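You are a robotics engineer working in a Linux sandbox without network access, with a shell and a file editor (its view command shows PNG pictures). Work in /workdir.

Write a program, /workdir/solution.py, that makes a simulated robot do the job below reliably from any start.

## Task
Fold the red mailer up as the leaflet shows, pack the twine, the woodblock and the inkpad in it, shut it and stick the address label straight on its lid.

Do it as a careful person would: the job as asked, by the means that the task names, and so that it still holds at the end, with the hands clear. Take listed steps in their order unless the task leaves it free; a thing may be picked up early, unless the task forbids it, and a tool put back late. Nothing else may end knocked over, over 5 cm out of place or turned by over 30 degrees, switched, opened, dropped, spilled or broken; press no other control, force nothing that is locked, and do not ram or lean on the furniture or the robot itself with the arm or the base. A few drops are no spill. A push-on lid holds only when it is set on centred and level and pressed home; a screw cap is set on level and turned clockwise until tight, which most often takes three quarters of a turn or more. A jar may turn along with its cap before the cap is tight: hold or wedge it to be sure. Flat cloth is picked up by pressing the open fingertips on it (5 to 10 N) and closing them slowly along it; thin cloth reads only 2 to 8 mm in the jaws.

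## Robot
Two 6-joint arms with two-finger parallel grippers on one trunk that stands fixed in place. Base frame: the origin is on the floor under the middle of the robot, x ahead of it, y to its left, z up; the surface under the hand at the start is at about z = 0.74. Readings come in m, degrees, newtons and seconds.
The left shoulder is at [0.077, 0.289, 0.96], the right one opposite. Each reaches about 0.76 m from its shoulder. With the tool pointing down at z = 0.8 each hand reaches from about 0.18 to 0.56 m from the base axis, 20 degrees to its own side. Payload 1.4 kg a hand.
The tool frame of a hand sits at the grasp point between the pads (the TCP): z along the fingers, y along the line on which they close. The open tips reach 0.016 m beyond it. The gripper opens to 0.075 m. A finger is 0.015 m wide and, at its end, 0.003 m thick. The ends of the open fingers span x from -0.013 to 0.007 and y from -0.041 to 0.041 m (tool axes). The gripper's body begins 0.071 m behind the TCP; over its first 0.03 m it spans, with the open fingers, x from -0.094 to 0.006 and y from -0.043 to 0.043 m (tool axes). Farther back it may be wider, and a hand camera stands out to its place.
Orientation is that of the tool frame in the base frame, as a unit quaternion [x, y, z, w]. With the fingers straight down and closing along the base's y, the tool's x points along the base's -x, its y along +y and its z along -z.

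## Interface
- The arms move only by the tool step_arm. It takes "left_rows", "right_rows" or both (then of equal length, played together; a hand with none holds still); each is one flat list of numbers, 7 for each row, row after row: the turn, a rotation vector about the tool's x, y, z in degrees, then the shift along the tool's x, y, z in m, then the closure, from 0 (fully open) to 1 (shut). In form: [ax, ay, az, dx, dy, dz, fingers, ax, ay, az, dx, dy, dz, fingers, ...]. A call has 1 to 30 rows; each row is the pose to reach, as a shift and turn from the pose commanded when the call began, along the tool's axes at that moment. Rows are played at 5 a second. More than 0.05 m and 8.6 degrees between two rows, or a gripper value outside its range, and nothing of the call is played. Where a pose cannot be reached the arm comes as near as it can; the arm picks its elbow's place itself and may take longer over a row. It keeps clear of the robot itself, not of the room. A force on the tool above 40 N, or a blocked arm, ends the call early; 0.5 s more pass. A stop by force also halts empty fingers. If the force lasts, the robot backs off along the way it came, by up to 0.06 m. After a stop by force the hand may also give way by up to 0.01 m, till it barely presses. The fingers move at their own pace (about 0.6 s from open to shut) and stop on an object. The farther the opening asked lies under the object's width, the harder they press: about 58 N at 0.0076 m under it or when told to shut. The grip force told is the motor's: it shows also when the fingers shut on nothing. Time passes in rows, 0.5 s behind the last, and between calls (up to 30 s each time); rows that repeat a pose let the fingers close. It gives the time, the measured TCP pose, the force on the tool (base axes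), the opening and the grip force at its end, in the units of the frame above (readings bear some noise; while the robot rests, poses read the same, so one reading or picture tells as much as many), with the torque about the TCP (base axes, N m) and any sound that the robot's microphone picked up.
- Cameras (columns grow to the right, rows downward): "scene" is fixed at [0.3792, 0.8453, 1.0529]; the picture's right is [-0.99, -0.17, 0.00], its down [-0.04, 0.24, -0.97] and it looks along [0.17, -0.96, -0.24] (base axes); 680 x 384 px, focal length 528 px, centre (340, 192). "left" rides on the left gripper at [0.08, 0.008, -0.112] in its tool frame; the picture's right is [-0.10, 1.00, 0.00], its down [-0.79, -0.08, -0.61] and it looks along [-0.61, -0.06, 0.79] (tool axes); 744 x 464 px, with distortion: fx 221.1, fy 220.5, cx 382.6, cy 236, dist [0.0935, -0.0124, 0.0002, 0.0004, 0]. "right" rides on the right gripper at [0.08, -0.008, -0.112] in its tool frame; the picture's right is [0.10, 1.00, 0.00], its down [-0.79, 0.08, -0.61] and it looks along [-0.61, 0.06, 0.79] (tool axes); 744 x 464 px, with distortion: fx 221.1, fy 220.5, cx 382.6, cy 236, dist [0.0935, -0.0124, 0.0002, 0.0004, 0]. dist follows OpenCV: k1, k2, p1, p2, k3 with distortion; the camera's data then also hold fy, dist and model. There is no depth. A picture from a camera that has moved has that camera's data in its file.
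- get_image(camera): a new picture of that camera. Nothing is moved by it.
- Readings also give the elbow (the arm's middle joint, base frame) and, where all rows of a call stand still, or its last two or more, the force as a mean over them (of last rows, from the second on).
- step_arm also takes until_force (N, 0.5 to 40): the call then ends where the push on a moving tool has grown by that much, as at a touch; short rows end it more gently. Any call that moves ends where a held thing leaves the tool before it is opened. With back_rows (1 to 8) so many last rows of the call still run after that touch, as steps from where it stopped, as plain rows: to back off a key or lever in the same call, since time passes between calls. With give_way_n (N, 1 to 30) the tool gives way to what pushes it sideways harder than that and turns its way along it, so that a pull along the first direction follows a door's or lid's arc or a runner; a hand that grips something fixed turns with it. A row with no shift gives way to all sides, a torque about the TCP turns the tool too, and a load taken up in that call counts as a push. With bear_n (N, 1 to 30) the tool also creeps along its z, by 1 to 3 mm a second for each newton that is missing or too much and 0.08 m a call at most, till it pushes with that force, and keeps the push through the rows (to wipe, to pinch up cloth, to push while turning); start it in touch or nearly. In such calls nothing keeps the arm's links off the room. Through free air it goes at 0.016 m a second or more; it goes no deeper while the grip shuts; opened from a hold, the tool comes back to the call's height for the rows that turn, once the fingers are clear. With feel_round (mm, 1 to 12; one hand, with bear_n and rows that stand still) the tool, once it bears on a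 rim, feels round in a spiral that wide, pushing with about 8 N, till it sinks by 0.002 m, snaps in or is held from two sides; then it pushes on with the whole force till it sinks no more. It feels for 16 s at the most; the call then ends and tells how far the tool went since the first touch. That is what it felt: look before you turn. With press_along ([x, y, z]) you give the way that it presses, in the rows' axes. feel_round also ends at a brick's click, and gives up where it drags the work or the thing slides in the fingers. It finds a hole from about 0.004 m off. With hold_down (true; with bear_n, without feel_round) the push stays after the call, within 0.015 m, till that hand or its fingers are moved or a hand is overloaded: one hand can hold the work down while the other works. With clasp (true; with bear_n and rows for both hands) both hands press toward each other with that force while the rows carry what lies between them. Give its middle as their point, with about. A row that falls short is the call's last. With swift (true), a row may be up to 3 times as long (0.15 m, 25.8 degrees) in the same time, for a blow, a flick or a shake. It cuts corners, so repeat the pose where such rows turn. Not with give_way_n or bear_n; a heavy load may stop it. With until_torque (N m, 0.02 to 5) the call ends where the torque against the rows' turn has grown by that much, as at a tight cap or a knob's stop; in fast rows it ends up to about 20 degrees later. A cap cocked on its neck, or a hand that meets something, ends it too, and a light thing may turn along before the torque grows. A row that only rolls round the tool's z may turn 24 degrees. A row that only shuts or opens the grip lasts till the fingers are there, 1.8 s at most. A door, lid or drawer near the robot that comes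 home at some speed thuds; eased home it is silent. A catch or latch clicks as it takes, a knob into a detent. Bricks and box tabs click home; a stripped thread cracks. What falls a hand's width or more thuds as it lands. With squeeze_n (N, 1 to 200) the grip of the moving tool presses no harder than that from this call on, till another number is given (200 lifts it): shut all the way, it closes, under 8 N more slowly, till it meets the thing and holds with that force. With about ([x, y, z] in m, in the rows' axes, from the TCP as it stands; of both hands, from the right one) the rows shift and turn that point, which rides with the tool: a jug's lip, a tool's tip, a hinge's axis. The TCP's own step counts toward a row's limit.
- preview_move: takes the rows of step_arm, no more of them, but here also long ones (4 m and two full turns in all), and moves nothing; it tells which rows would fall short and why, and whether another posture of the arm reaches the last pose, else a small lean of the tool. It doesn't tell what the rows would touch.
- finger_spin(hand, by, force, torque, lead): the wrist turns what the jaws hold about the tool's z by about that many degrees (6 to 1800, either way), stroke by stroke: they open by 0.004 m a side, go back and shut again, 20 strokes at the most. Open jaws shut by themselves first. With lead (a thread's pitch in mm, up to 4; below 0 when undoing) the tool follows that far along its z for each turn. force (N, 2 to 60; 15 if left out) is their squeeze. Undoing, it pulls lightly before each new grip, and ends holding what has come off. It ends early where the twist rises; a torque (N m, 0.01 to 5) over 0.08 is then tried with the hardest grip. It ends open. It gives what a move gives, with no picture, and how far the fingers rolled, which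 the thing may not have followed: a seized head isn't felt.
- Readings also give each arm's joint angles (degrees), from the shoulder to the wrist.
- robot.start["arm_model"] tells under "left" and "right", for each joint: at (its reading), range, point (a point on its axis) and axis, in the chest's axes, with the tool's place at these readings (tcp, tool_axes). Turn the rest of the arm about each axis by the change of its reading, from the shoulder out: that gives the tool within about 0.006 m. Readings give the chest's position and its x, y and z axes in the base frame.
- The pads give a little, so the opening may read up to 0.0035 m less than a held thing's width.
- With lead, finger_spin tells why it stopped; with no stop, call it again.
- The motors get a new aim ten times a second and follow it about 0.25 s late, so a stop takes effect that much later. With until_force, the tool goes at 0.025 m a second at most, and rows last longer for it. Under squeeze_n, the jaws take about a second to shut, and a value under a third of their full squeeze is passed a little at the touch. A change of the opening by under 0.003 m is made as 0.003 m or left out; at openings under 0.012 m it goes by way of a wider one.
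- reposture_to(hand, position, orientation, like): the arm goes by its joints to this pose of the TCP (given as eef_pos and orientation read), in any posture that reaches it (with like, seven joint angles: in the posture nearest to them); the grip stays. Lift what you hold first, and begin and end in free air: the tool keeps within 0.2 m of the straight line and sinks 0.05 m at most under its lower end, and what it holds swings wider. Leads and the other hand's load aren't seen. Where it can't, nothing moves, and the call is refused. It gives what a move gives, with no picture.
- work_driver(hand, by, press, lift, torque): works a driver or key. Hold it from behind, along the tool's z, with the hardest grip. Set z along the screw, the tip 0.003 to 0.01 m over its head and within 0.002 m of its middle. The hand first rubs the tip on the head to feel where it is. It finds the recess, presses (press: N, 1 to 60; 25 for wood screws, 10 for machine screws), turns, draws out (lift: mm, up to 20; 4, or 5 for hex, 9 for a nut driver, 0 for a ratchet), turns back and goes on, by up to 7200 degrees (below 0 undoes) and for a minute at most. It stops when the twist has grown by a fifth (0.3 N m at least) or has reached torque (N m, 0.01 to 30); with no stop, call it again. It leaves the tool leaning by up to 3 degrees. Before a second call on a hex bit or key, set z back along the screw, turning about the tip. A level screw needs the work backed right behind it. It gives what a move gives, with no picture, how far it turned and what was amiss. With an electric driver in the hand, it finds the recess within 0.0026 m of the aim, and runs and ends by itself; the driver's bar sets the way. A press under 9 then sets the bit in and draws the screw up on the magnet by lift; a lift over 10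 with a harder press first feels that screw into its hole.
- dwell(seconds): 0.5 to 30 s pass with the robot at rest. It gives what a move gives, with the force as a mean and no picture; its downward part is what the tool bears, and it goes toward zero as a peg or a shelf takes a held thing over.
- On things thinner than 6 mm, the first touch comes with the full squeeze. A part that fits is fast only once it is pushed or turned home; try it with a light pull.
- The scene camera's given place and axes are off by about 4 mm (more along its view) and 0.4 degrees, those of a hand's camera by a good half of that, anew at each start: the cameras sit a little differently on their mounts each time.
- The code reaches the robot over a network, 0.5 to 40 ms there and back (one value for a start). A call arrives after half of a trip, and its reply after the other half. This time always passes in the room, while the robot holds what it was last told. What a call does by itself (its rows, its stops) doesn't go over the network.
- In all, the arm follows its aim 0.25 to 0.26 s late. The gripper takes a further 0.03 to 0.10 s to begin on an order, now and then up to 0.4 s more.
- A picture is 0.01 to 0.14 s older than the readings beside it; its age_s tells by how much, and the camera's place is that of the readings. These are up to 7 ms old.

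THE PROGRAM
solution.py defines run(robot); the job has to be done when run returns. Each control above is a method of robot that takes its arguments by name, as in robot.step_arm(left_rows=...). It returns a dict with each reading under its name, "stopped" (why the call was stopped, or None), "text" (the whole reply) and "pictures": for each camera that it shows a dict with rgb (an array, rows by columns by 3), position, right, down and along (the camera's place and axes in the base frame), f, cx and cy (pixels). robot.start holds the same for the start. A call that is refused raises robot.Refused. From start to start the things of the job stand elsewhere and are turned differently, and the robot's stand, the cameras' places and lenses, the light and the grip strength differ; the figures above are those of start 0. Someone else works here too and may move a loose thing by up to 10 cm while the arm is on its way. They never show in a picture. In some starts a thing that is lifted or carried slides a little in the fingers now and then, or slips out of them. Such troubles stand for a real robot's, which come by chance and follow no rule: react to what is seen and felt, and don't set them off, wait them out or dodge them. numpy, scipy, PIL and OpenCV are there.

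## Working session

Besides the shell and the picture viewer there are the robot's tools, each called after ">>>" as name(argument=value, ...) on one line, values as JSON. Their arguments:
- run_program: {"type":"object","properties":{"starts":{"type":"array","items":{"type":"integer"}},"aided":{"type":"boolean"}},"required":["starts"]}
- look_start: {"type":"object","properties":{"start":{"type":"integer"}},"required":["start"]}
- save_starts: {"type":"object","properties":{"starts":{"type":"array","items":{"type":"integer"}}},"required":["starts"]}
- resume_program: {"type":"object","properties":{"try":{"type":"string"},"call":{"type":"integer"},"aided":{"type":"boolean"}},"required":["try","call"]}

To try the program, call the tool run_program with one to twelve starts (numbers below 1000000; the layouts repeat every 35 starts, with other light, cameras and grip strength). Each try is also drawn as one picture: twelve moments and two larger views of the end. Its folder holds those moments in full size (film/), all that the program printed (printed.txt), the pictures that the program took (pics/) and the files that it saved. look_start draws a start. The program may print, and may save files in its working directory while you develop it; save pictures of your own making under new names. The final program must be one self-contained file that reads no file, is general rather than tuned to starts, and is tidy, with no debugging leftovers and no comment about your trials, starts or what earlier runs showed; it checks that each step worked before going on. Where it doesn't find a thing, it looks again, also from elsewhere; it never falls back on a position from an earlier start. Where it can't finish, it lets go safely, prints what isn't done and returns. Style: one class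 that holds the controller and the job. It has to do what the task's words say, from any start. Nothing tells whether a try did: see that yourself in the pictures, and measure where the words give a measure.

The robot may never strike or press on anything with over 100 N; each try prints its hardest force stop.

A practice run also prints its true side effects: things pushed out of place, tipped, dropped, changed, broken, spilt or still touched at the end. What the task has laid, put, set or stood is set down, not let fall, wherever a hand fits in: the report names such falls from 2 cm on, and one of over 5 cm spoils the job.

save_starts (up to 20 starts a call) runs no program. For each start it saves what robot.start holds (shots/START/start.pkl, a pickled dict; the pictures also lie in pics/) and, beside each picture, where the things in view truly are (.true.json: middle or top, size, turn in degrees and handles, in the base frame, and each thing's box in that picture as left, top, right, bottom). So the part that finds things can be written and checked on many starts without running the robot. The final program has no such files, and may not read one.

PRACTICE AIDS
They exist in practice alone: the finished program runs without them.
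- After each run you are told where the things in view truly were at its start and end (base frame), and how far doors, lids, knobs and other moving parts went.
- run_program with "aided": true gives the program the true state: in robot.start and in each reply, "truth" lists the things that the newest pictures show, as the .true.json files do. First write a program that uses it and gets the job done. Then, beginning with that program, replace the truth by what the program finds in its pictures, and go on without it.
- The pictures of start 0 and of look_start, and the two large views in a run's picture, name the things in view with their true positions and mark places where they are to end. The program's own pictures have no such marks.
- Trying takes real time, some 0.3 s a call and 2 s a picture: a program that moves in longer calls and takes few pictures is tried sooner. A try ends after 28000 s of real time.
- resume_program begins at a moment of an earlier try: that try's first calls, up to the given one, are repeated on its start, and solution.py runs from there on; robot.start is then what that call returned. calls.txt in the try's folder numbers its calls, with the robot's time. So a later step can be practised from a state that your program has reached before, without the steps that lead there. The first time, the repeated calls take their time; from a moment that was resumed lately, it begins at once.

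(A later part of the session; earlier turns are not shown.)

```bash
cd /workdir && ls && wc -l src/* && grep -n "self, hand, wall):" src/30_fold.py
```

```text
L
build.py
exp
last.sh
pics
runs
shots
solution.py
src
src_old
start0
tools
view
   160 src/00_head.py
   152 src/01_model.py
    31 src/02_state.py
   158 src/03_things.py
    45 src/04_table.py
    27 src/05_plan.py
   343 src/10_core.py
    75 src/20_survey.py
   136 src/25_goods.py
   132 src/27_site.py
   324 src/30_fold.py
   204 src/50_shut.py
    34 src/70_work.py
    90 src/80_dev.py
     3 src/90_main.py
  1914 total
203:self, hand, wall):
```

```bash
cd /workdir && cat src/00_head.py src/01_model.py src/02_state.py
```

```text
import re

import cv2
import numpy as np
from scipy.spatial.transform import Rotation

HANDS = LEFT, RIGHT = "left", "right"
SIDE = {"left": 1.0, "right": -1.0}
OTHER = {"left": "right", "right": "left"}
DOWN = np.diag([-1.0, 1.0, -1.0])
UP = np.array([0.0, 0.0, 1.0])
TABLE = 0.74
OPEN = 0.075
TIP = np.array([0.0, 0.0, 0.0155])

# Arm: joint ranges (degrees), joint stiffness (N m a degree) and link lengths (m).
Q_LOW = np.array([-148.0, -88.0, 2.0, -88.0, 2.0, -118.0])
Q_HIGH = np.array([173.0, 118.0, 175.0, 88.0, 178.0, 118.0])
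STIFFNESS = np.radians([250.0, 330.0, 270.0, 20.0, 18.0, 12.0])
JOINT_LEVER = np.array([0.45, 0.4, 0.4, 0.25, 0.2, 0.2])
SHOULDER, UPPER, FORE, FORE_OFF, WRIST, HAND, HAND_OFF = 0.0202, 0.264, 0.2448, 0.06, 0.0735, 0.1668, 0.044


def rot(axis, degrees):
    """Rotation matrix about "x", "y", "z" or a given unit vector."""
    if isinstance(axis, str):
        axis = np.eye(3)["xyz".index(axis)]
    return cv2.Rodrigues(np.radians(degrees) * np.asarray(axis, float))[0]


def pose(p=(0.0, 0.0, 0.0), R=None):
    T = np.eye(4)
    T[:3, 3] = p
    if R is not None:
        T[:3, :3] = R
    return T


def inv(T):
    return pose(-T[:3, :3].T @ T[:3, 3], T[:3, :3].T)


def apply(T, points):
    return np.asarray(points, float) @ T[:3, :3].T + T[:3, 3]


def raised(T, height):
    return pose(height * UP) @ T


def cos_sin(degrees):
    return np.array([np.cos(np.radians(degrees)), np.sin(np.radians(degrees))])


def turn_of(R):
    """Rotation vector in degrees."""
    return Rotation.from_matrix(R[:3, :3]).as_rotvec(degrees=True)


def turned(vector):
    """Rotation matrix of a rotation vector in degrees."""
    return cv2.Rodrigues(np.radians(np.asarray(vector, float)))[0]


def unit(v):
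    v = np.asarray(v, float)
    return v / np.linalg.norm(v, axis=-1, keepdims=True)


def wrap(degrees, period=360.0):
    return (degrees + period / 2) % period - period / 2


def blend(A, B, t):
    return pose(A[:3, 3] + t * (B[:3, 3] - A[:3, 3]), A[:3, :3] @ turned(t * turn_of(inv(A) @ B)))


def arm_base(hand):
    return np.array([0.06, 0.3 * SIDE[hand], 0.96])


def arm_chain(hand, q):
    """Points on the six joint axes, the axes, and the tool's pose."""
    s = SIDE[hand]
    R = rot("z", -s * q[0])
    points, axes = [arm_base(hand)], [-s * UP]
    for link, angle in (([SHOULDER, 0, 0], q[1]), ([0, 0, UPPER], q[2]), ([-FORE_OFF, 0, FORE], q[3])):
        points.append(points[-1] + R @ link)
        axes.append(R[:, 1])
        R = R @ rot("y", angle)
    points += [points[-1] + WRIST * R[:, 2]] * 2
    axes.append(-s * R[:, 0])
    R = R @ rot("x", -s * (q[4] - 90))
    axes.append(-s * R[:, 2])
    R = R @ rot("z", -s * q[5])
    return np.array(points), np.array(axes), pose(points[-1] + R @ [HAND_OFF, 0, HAND], R)


def arm_angles(hand, T):
    """Joint angles for a tool pose, and how many degrees they stay inside their ranges."""
    s = SIDE[hand]
    wrist = apply(T, [-HAND_OFF, 0, -HAND]) - arm_base(hand)
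    heading = np.degrees(np.arctan2(wrist[1], wrist[0]))
    R = rot("z", -heading) @ T[:3, :3]
    pitch = np.degrees(np.arctan2(R[0, 2], R[2, 2])) % 360
    swing = np.degrees(np.arcsin(np.clip(-R[1, 2], -1, 1)))
    roll = np.degrees(np.arctan2(R[1, 0], R[1, 1]))
    out = np.hypot(*wrist[:2]) - SHOULDER - WRIST * np.sin(np.radians(pitch))
    up = wrist[2] - WRIST * np.cos(np.radians(pitch))
    fore = np.hypot(FORE, FORE_OFF)
    cosine = (out ** 2 + up ** 2 - UPPER ** 2 - fore ** 2) / (2 * UPPER * fore)
    bend = np.arccos(np.clip(cosine, -1, 1))
    lift = np.degrees(np.arctan2(out, up) - np.arctan2(fore * np.sin(bend), UPPER + fore * np.cos(bend)))
    elbow = np.degrees(bend + np.arctan2(FORE_OFF, FORE))
    q = np.array([-s * heading, lift, elbow, pitch - lift - elbow, 90 - s * swing, -s * roll])
    margin = min((q - Q_LOW).min(), (Q_HIGH - q).min(), np.degrees(bend) - 12 - 100 * max(cosine - 1, 0))
    return q, margin


def hand_axes(heading, lean=0.0, tilt=0.0):
    """Tool orientation. The gripper's bulge faces the heading; lean swings the fingertips toward the heading,
    tilt swings them to its left."""
    return rot("z", heading) @ rot("x", tilt) @ rot("y", -lean) @ DOWN


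def hand_balls(gap):
    """Balls (x, y, z, radius in tool axes) that cover fingers, gripper body and camera."""
    balls = [(x, side * (gap * 500 + r / 2), z, r) for side in (-1, 1) for x, z, r in
             ((0, 8, 7), (-5, -8, 11), (-5, -28, 13), (-24, -28, 13), (-6, -54, 17), (-30, -54, 17), (-55, -56, 16),
              (-80, -64, 16))]
    balls += [(x, y, -80, 17) for x in (-8, -32, -56, -80) for y in (-29, 0, 29)]
    balls += [(-44, 0, z, 32) for z in (-105, -135, -165, -195)] + [(-85, 0, -100, 20)]
    balls += [(x, 0, -122, 10) for x in (0, 20, 40, 60)] + [(86, 0, -121, 22)]
    return np.array(balls) / 1000


def arm_balls(hand, tip, gap):
    """Balls that cover a hand with its fingertips at a pose, its wrist and its forearm."""
    tool = tip @ pose(-TIP)
    points, axes, _ = arm_chain(hand, arm_angles(hand, tool)[0])
    balls = hand_balls(gap)
    out = SIDE[hand] * axes[4]
    wrist = [(*(points[4] + 0.06 * out), 0.038), (*((points[3] + points[4]) / 2 + 0.04 * out), 0.035)]
    wrist += [(*(points[3] + t * (points[2] - points[3])), 0.042) for t in (0, 0.2, 0.4, 0.6)]
    return np.r_[np.c_[apply(tool, balls[:, :3]), balls[:, 3]], wrist]


def block_gap(balls, frame, half):
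    """Distance from each ball to a block with the given half sizes."""
    beyond = np.abs(apply(inv(frame), balls[..., :3])) - half
    return np.linalg.norm(beyond.clip(0), axis=-1) + beyond.max(-1).clip(None, 0) - balls[..., 3]


def ball_gap(a, b):
    return (np.linalg.norm(a[..., None, :3] - b[:, :3], axis=-1) - b[:, 3]).min(-1) - a[..., 3]


TRUNK = (pose([0.055, 0, 0.848]), np.array([0.115, 0.5, 0.033]))


CARD = 0.003


def mailer_panels():
    """The flat blank in mm (x to the right, y toward the lid): parent, a point on the crease, its axis, outline."""
    def both(half):
        return half + [(-x, y) for x, y in half[::-1]]

    ear = [(85, 59), (135, 60), (137.1, 63), (137.1, 96.5), (112.5, 110.4), (85, 112.2)]
    panels = {
        "base": (None, (0, 0), (1, 0), both([(88, -56.5), (88, 56.5)])),
        "front": ("base", (0, -56.5), (-1, 0), both([(85, -114), (85, -56.5)])),
        "back": ("base", (0, 56.5), (1, 0), both([(85, 56.5), (85, 114)])),
        "lid": ("back", (0, 114), (1, 0), both([(77, 114), (77, 224)])),
        "tuck": ("lid", (0, 224), (1, 0), both([(72, 224), (72, 255), (69.5, 265), (62, 272.3), (52, 275)])),
    }
    sided = {
        "front ear": ("front", 84.8, [(x, -y) for x, y in ear[::-1]]),
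        "back ear": ("back", 84.8, ear),
        "outer": ("base", 88.2, [(88, -57.8), (146.2, -57.8), (146.2, 57.8), (88, 57.8)]),
        "top": ("{} outer", 146.2, [(146.2, -53.5), (153, -53.5), (153, 53.5), (146.2, 53.5)]),
        "inner": ("{} top", 153, [(153, -53.5), (209, -50.5), (209, 50.5), (153, 53.5)]),
        "wing": ("lid", 77, [(77, 116.5), (90, 121), (100, 128.2), (110, 139.2), (118, 150.5), (125.9, 164.5),
                             (125.9, 200.5), (77, 217.5)]),
    }
    for side, s in (("left", -1), ("right", 1)):
        for name, (parent, x, outline) in sided.items():
            panels[f"{side} {name}"] = (parent.format(side), (s * x, 0), (0, -s),
                                        [(s * u, v) for u, v in outline[::s]])
    return {name: (parent, np.array([*at, 0]) / 1000, np.array([*axis, 0.0]), np.array(outline) / 1000)
            for name, (parent, at, axis, outline) in panels.items()}


PANELS = mailer_panels()
CREASES = list(PANELS)[1:]


def lineage(name):
    """A panel and the panels that carry it, without the base."""
    return [] if name == "base" else [name] + lineage(PANELS[name][0])


def panel_frames(box, angles):
    """For each panel, the pose that takes flat blank coordinates to the room."""
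    frames = {"base": box}
    for name in CREASES:
        parent, at, axis, _ = PANELS[name]
        R = rot(axis, angles.get(name, 0.0))
        frames[name] = frames[parent] @ pose(at - R @ at, R)
    return frames


def outline_normals(outline):
    step = np.roll(outline, -1, 0) - outline
    return unit(np.c_[step[:, 1], -step[:, 0]])


def beyond_outline(outline, points):
    """How far plane points lie outside a convex outline (below 0: inside)."""
    normals = outline_normals(outline)
    return (points[..., :2] @ normals.T - (outline * normals).sum(1)).max(-1)


def panel_gap(balls, name, frame):
    local = apply(inv(frame), balls[..., :3])
    return np.hypot(beyond_outline(PANELS[name][3], local).clip(0), local[..., 2]) - balls[..., 3] - CARD / 2


def blank_gap(box, points):
    """How far points lie outside the flat blank, seen from above."""
    local = apply(inv(box), points)
    return np.min([beyond_outline(panel[3], local) for panel in PANELS.values()], axis=0)


def edge_samples(spacing=0.005):
    """Points along the panels' edges: panel, place, outward normal, whether the edge is a cut one."""
    samples = []
    for name, (_, _, _, outline) in PANELS.items():
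        for a, b, n in zip(outline, np.roll(outline, -1, 0), outline_normals(outline)):
            count = int(np.linalg.norm(b - a) / spacing)
            for t in (np.arange(count) + 0.5) / max(count, 1):
                p = a + t * (b - a)
                notch = name == "front" and abs(p[0]) < 0.013 and n[1] < -0.9
                tab = abs(p[0]) > 0.2085 and 0.016 < abs(p[1]) < 0.044
                joined = any(beyond_outline(PANELS[o][3], p + 0.0008 * n) < 0 for o in PANELS if o != name)
                if not (notch or tab):
                    samples.append((name, [*p, 0], [*n, 0], not joined))
    return [np.array(column) for column in zip(*samples)]


EDGE_PANEL, EDGE_POINT, EDGE_NORMAL, EDGE_CUT = edge_samples()


def first_hit(frames, eye, points):
    """Along the rays from the eye through points: the nearest panel's index and its distance (1 at the point)."""
    nearest, index = np.full(points.shape[:-1], np.inf), np.full(points.shape[:-1], -1)
    for i, (name, T) in enumerate(frames.items()):
        start, way = apply(inv(T), eye), (points - eye) @ T[:3, :3]
        for face in (-CARD / 2, CARD / 2):
            t = (face - start[2]) / np.where(np.abs(way[..., 2]) < 1e-9, 1e-9, way[..., 2])
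            hit = (t > 0) & (t < nearest) & (beyond_outline(PANELS[name][3], start + t[..., None] * way) < 1e-4)
            nearest[hit], index[hit] = t[hit], i
    return index, nearest


def project(view, points):
    """Pixels of room points; NaN for points that the camera cannot see."""
    local = apply(inv(view["pose"]), points)
    flat = local[..., :2] / np.where(local[..., 2:] > 0.01, local[..., 2:], np.nan)
    r2 = (flat ** 2).sum(-1, keepdims=True)
    k1, k2, p1, p2, k3 = view["dist"]
    gain = np.where(r2 < 4.5, 1 + r2 * (k1 + r2 * (k2 + r2 * k3)), np.nan)
    skew = np.array([p2, p1])
    return (flat * (gain + 2 * (flat @ skew)[..., None]) + r2 * skew) * view["focal"] + view["centre"]


def rays(view, pixels):
    K = np.array([[view["focal"][0], 0, view["centre"][0]], [0, view["focal"][1], view["centre"][1]], [0, 0, 1]])
    pixels = np.asarray(pixels, float)
    flat = cv2.undistortPointsIter(pixels.reshape(-1, 1, 2), K, view["dist"], None, None, (3, 30, 1e-6))[:, 0]
    return (np.c_[flat, np.ones(len(flat))] @ view["pose"][:3, :3].T).reshape(*pixels.shape[:-1], 3)


def on_level(view, pixels, z):
    """Where the rays through pixels meet the level plane at height z."""
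    eye, way = view["pose"][:3, 3], rays(view, pixels)
    return eye + way * (z - eye[2]) / np.minimum(way[..., 2:], -1e-3)


def sample(image, pixels):
    """Image values at pixels given as a 2-D grid; 0 outside the picture."""
    pixels = np.nan_to_num(pixels, nan=-9).clip(-9, 9999).astype(np.float32)
    return cv2.remap(image, pixels[..., 0], pixels[..., 1], cv2.INTER_LINEAR)


def make_view(picture, balance):
    rgb = cv2.GaussianBlur(picture["rgb"] * np.float32(balance), (0, 0), 0.6)
    R = Rotation.from_matrix(np.c_[picture["right"], picture["down"], picture["along"]]).as_matrix()
    return {"rgb": rgb, "pose": pose(picture["position"], R), "centre": np.array([picture["cx"], picture["cy"]]) - 0.5,
            "focal": np.array([picture["f"], picture.get("fy", picture["f"])]),
            "dist": np.asarray(picture.get("dist", np.zeros(5)), float)}


def redness(rgb):
    """About 0.45 on the card and under 0.2 on wood, paper and the robot."""
    return (rgb[..., 0] - rgb[..., 1]) / (rgb[..., 0] + rgb[..., 1] + 12)


def is_card(rgb):
    return (redness(rgb) > 0.27) & (rgb[..., 2] > 0.66 * rgb[..., 1] - 4)


# The estimate: errors of each arm, of the scene camera, the mailer's pose and its creases (degrees and mm).
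# An arm has joint offsets, camera turn and shift, base turn and shift, shoulder length and joint sag.
ARM_SPREAD = np.array([1, 1, 1, 3, 3, 3] + [0.25] * 3 + [2.5] * 3 + [0.4, 0.6, 0.01] + [9, 4, 4] + [2] + [0.05, 0.1, 0.2])
ARM_USUAL = np.array([0] * 12 + [0, -0.8, 0] + [0] * 4 + [0.05, 0.05, 0.42])
PART = {"left": slice(0, 22), "right": slice(22, 44), "scene": slice(44, 50), "box": slice(50, 56)}
CREASE_AT = {name: 56 + i for i, name in enumerate(CREASES)}
LINK_MASS = np.array([1.3, 0.9, 0.45, 0.4, 0.7])


def camera_mount(hand):
    s = SIDE[hand]
    axes = np.array([[-0.0975 * s, 0.9952, 0], [-0.787, -0.0771 * s, -0.6121], [-0.6092, -0.0597 * s, 0.7908]])
    return pose([0.0795, 0.0078 * s, -0.112], Rotation.from_matrix(axes.T).as_matrix())


def true_tool(hand, errors, q):
    """Where the tool really is when the motors read the angles q."""
    points, axes, T = arm_chain(hand, q)
    centres = np.r_[(points[1:5] + points[2:6]) / 2, [apply(T, [-HAND_OFF, 0, -0.09])]]
    q = q + errors[:6]
    for j in (1, 2, 3):
        lever = LINK_MASS[j - 1:] @ (centres[j - 1:] - points[j])
        q[j] += errors[18 + j] * 9.81 * (lever[0] * axes[j, 1] - lever[1] * axes[j, 0])
    shift = (errors[15:18] + errors[18] * unit(points[1] - points[0])) / 1000
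    return pose(points[0] + shift, turned(errors[12:15])) @ pose(-points[0]) @ arm_chain(hand, q)[2]


class Trouble(Exception):
    """A step of the job could not be done."""
```

```bash
cd /workdir && cat src/03_things.py src/04_table.py src/05_plan.py
```

```text
def oblong(width, depth, y=0.0):
    return (np.array([(-1, -1), (1, -1), (1, 1), (-1, 1)]) * [width / 2, depth / 2] + [0, y]) / 1000


def oval(width, depth, turn=0.0):
    return cos_sin(np.arange(0, 360, 20)).T * [width, depth] / 2000 @ rot("z", turn)[:2, :2].T


# What the things look like: height, colour around them, colour of their sides, and the shapes on top.
WOOD, SLATE, RED = (215, 175, 128), (62, 65, 72), (160, 50, 45)
LABEL = [(oblong(60, 80), (242, 242, 242)), (oblong(42, 14, -25), (150, 150, 150))]
THINGS = {
    "twine": (0.018, WOOD, (140, 95, 25), [(oval(47, 47), (240, 238, 232)), (oval(8, 8), (70, 65, 60))]),
    "woodblock": (0.018, WOOD, (115, 82, 50), [(oblong(50, 36), (250, 222, 170)), (oval(40, 10, 22), (135, 148, 100))]),
    "inkpad": (0.018, WOOD, (50, 70, 55), [(oblong(33, 33), (75, 135, 105))]),
    "label": (0.075, SLATE, SLATE, [(oblong(80, 70, 40), SLATE), *LABEL]),
    "stuck label": (0.0, RED, RED, LABEL),
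}

# The goods: width between the fingers, turns at which they can be gripped, slot in the mailer (mm), the hand's lean.
GOODS = {
    "twine": (0.047, range(0, 360, 20), (18, 23), 36),
    "woodblock": (0.036, (0, 180), (-30, -10), 24),
    "inkpad": (0.034, (0, 90, 180, 270), (24, -23), 18),
}


def placed(place, z=TABLE):
    """The level frame at a place (x, y, yaw)."""
    return pose([place[0], place[1], z], rot("z", place[2]))


def place_of(T):
    return np.array([*T[:2, 3], np.degrees(np.arctan2(T[1, 0], T[0, 0]))])


def ground_grid(centre, half, step, z):
    """Points of a level square; columns run along x and rows along y."""
    run = np.arange(-round(half / step), round(half / step) + 1) * step
    x, y = np.meshgrid(centre[0] + run, centre[1] + run)
    return np.stack([x, y, np.full_like(x, z)], -1)


def paint(image, corners, colour):
    cv2.fillConvexPoly(image, cv2.convexHull((np.clip(corners, -3e4, 3e4) * 16).astype(np.int32)), colour, 8, 4)


def stencil(shapes, half, step, ground):
    """A small picture of convex shapes (outline, colour), laid out like a ground grid."""
    size = 2 * round(half / step) + 1
    image = np.full((4 * size, 4 * size, len(ground)), ground, np.float32)
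    for outline, colour in shapes:
        paint(image, outline / step * 4 + 2 * size - 0.5, colour)
    return cv2.resize(image, (size, size), interpolation=cv2.INTER_AREA)


def disc(radius):
    return cv2.getStructuringElement(cv2.MORPH_ELLIPSE, (2 * round(radius) + 1,) * 2)


def yellowness(rgb):
    return (rgb[..., 1] - rgb[..., 2]) / (rgb[..., 1] + rgb[..., 2] + 12)


def is_wood(rgb):
    return (np.abs(yellowness(rgb) - 0.19) < 0.115) & (np.abs(redness(rgb) - 0.1) < 0.1) & (rgb[..., 0] > 95)


def is_paper(rgb):
    return (rgb.min(-1) > 120) & (rgb.min(-1) > 0.8 * rgb.max(-1))


def card_evidence(rgb):
    """1 where the card shows, -1 where the table shows, 0 where something else may hide the card."""
    return is_card(rgb).astype(np.float32) - is_wood(rgb)


def straighten(view):
    """A small picture of the card evidence without the lens's distortion, its focal length and centre."""
    focal, centre = (350, (225, 128)) if view["camera"] == "scene" else (110, (160, 110))
    x, y = np.meshgrid(*(np.arange(-c, c + 1) / focal for c in centre))
    rgb = sample(view["rgb"], project(view, apply(view["pose"], np.stack([x, y, np.ones_like(x)], -1))))
    return card_evidence(rgb), focal, centre


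def overlap(view, frames):
    """The card evidence of a picture, summed over the model's silhouette."""
    evidence, focal, centre = view["straight"]
    mask = np.zeros(evidence.shape, np.uint8)
    for name, frame in frames.items():
        T = inv(view["pose"]) @ frame
        corners = PANELS[name][3] @ T[:3, :2].T + T[:3, 3]
        ahead = corners[:, 2] > 0.01
        if not ahead.all():
            cuts = [a + (b - a) * (0.01 - a[2]) / (b[2] - a[2]) for a in corners[ahead] for b in corners[~ahead]]
            corners = np.array([*corners[ahead], *cuts])
        if len(corners):
            paint(mask, corners[:, :2] / corners[:, 2:] * focal + centre, 1)
    return float((evidence * mask).sum())


def tones(rgb):
    """Brightness and hue, such that exposure and colour cast only add a constant."""
    return np.log(rgb + 40) @ np.float32([[1 / 3, 2.5, 0], [1 / 3, -2.5, 1.5], [1 / 3, 0, -1.5]])


def match_thing(view, name, centre, half, step, yaws, level=TABLE):
    """The best likeness (up to 1) of a thing in a picture within a square, and its place."""
    height, around, side, shapes = THINGS[name]
    eye, outline = view["pose"][:3, 3], shapes[0][0]
    around = around if level == TABLE else RED
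    foot = (eye[:2] - centre[:2]) * height / (eye[2] - level)
    rim = 0.01
    size = np.linalg.norm(outline, axis=1).max() + rim
    grid = ground_grid(centre, half + size, step, level + height)
    seen = tones(sample(view["rgb"], project(view, grid)))
    best = -1.0, None
    for yaw in yaws:
        top = [(shape @ rot("z", yaw)[:2, :2].T, colour) for shape, colour in shapes]
        model = tones(stencil([(np.r_[top[0][0], top[0][0] + foot], side)] + top, size, step, around))
        mask = cv2.dilate(stencil([(shape, 1) for shape, _ in top], size, step, (0,)).round(), disc(rim / step))
        mean, square = (cv2.filter2D(image, -1, mask / mask.sum()) for image in (seen, (seen ** 2).sum(-1)))
        model = (model - model[mask > 0].mean(0)) * mask[..., None]
        shared = sum(cv2.filter2D(seen[..., k], -1, model[..., k] / mask.sum()) for k in range(3))
        edge = slice(len(mask) // 2, -(len(mask) // 2))
        likeness = (2 * shared / (square - (mean ** 2).sum(-1) + (model ** 2).sum() / mask.sum()))[edge, edge]
        spot = np.unravel_index(likeness.argmax(), likeness.shape)
        if likeness[spot] > best[0]:
            best = float(likeness[spot]), np.array([*grid[edge, edge][spot][:2], yaw])
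    return best


def find_thing(view, name, centre, half, level=TABLE):
    """Search a picture for a thing, coarsely and then finely. Gives the likeness and the place."""
    yaws, step = {"twine": ([0], 0.003), "woodblock": (range(0, 180, 20), 0.0025),
                  "inkpad": (range(0, 90, 15), 0.003)}.get(name, (range(0, 360, 15), 0.006))
    _, place = match_thing(view, name, centre, half, step, yaws, level)
    for turns, half, step in (((-12, -8, -4, 0, 4, 8, 12), 2 * step, step / 2), ((-2, -1, 0, 1, 2), step, step / 4)):
        likeness, place = match_thing(view, name, place, half, step, place[2] + np.array(turns[:len(yaws) ** 2]), level)
    return likeness, place


def find_blank(views):
    """The flat blank's place, and the share of its area that speaks for it."""
    step, reach = 0.006, 0.31
    grid = ground_grid((0.45, 0.0), 0.6, step, TABLE + CARD)
    evidence = np.mean([card_evidence(sample(view["rgb"], project(view, grid))) for view in views], 0)
    best = -1.0, None
    for yaw in range(-180, 180, 5):
        turn = rot("z", yaw)[:2, :2]
        card = stencil([(panel[3] @ turn.T, 1) for panel in PANELS.values()], reach, step, (0,))
        share = cv2.filter2D(evidence, -1, (2 * card - cv2.dilate(card, disc(5))) / card.sum(), borderType=0)
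        spot = np.unravel_index(share.argmax(), share.shape)
        if share[spot] > best[0]:
            best = float(share[spot]), np.array([*grid[spot][:2], yaw])
    return best


MAP_STEP = 0.005
MAP = ground_grid((0.5, -0.1), 0.65, MAP_STEP, TABLE)


def map_distance(mask):
    """For each cell of the map, how far away the marked cells are (below 0 among them)."""
    outside, inside = (cv2.distanceTransform(m.astype(np.uint8), cv2.DIST_L2, 5) for m in (~mask, mask))
    return (MAP_STEP * (outside - inside)).clip(-1, 1)


def map_value(layer, points):
    cells = np.rint((np.asarray(points)[..., :2] - MAP[0, 0, :2]) / MAP_STEP).astype(int).clip(0, len(MAP) - 1)
    return layer[cells[..., 1], cells[..., 0]]


def map_table(views, inside, known):
    """Maps of how far each spot is from the table's edge, from anything lying on it, and from anything tall.

    inside: points that are surely on the table; known: cells under things that are kept track of elsewhere."""
    pictures = np.array([sample(view["rgb"], project(view, MAP)) for view in views])
    wood, card, seen = is_wood(pictures), is_card(pictures), pictures.max(-1) > 85
    warmth = np.log((pictures[..., 1] - pictures[..., 2]).clip(0) + 15)
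    best = -np.inf, None
    for turn in np.arange(-60, 60.1, 2):
        total, edges = 0, []
        for normal in (cos_sin(turn), cos_sin(turn - 90)):
            shift = np.rint(2.4 * normal[::-1]).astype(int)
            inner, outer = (lambda a, s=s: np.roll(a, s * shift, (1, 2)) for s in (-1, 1))
            valid = inner(wood) & outer(seen & ~card)
            drop = ((inner(warmth) - outer(warmth)).clip(-0.3, 0.3) * valid).sum(0) / (valid.sum(0) + 1.5)
            depth = MAP[..., :2] @ normal - (inside @ normal).min()
            near = (depth > -0.35) & (depth < -0.01)
            votes = np.bincount((-depth[near] / 0.01).astype(int), drop[near])
            total += votes.max()
            edges.append(depth + 0.01 * (votes.argmax() + 0.5))
        if total > best[0]:
            best = total, np.min(edges, 0)
    edge = best[1]
    covered = (wood.sum(0) < 0.15 * seen.sum(0)) & (edge > 0.02) & ~known
    tall = covered & (is_paper(pictures).sum(0) > 0.3 * seen.sum(0))
    low, tall = (cv2.morphologyEx(m.astype(np.uint8), cv2.MORPH_OPEN, disc(5)) > 0 for m in (covered, tall))
    return {"edge": edge, "low": map_distance(low), "tall": map_distance(tall)}


# Poses from which the left hand's camera gauges its arm: shift from the middle of the work, heading, lean, tilt.
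GAUGING = [(0, 0.07, 0.12, -60, 15, 0), (0.08, 0.2, 0.11, -100, 5, -15), (-0.02, 0.16, 0.11, -80, 40, 10),
           (0.1, 0.05, 0.06, -40, 35, 0), (0.05, 0, 0.05, 0, 15, -20), (-0.05, 0, 0.045, -45, -10, 0),
           (0, 0.02, 0.045, -110, 20, 25), (-0.01, 0.12, 0.1, -10, 0, 15)]

# The two sites where the mailer is folded: the best place, the hands' most awkward poses (point in mm, heading,
# lean, tilt) and the points that need the table under them.
WALL_SITE = ((0.41, -0.05, 0),
             {RIGHT: [((30, -135, 4), 0, 0, 45), ((-22, -130, 4), 0, 0, 45), ((30, -80, 0), 0, 0, -4),
                      ((-10, -46, 2), 0, 0, 40), ((-22, -15, 30), 0, 0, 32)],
              LEFT: [((0, 296, 4), 0, 0, -48), ((-35, 240, 0), 0, 0, 4), ((-35, 245, 15), 0, 0, -21),
                     ((0, 22, 197), 0, 16, -10), ((-45, 12, 2), 0, 25, 0), ((0, 15, 27), 0, 0, -15),
                     ((-50, -60, 25), 0, 27, 0)]},
             [(30, -125), (-22, -125), (-35, 282), (0, 285), (-70, -56), (-70, 56)])
SIDE_SITE = ((0.40, 0.0, -90),
             {hand: [((s * x, y, z), 90 + s * turn, lean, s * tilt) for (x, y, z), turn, lean, tilt in
                     (((228, -25, 8), 0, 10, 45), ((125, -80, 28), 45, 25, 15), ((115, 115, 25), 10, 45, 39),
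                      ((45, 55, 10), 5, 42, 9), ((50, -56, 23), 90, 27, 0), ((58, 95, 118), 90, 60, 19),
                      ((85, 0, 6), 0, 30, 0))] for hand, s in ((RIGHT, 1), (LEFT, -1))},
             [(-88, -50), (88, -50), (-88, 56), (88, 56)])

# Spots on the flat blank (mm) that fingertips may bear on to slide it, and the point that it is turned about.
BLANK_SPOTS = [(s * x, y, 2) for s in (-1, 1) for x, y in
               ((185, 0), (117, 0), (108, -80), (108, 80), (98, 180), (50, -85), (45, 248), (45, 170), (50, 0), (50, 85))]
HUB = np.array([0.0, 0.055, 0.0])
```

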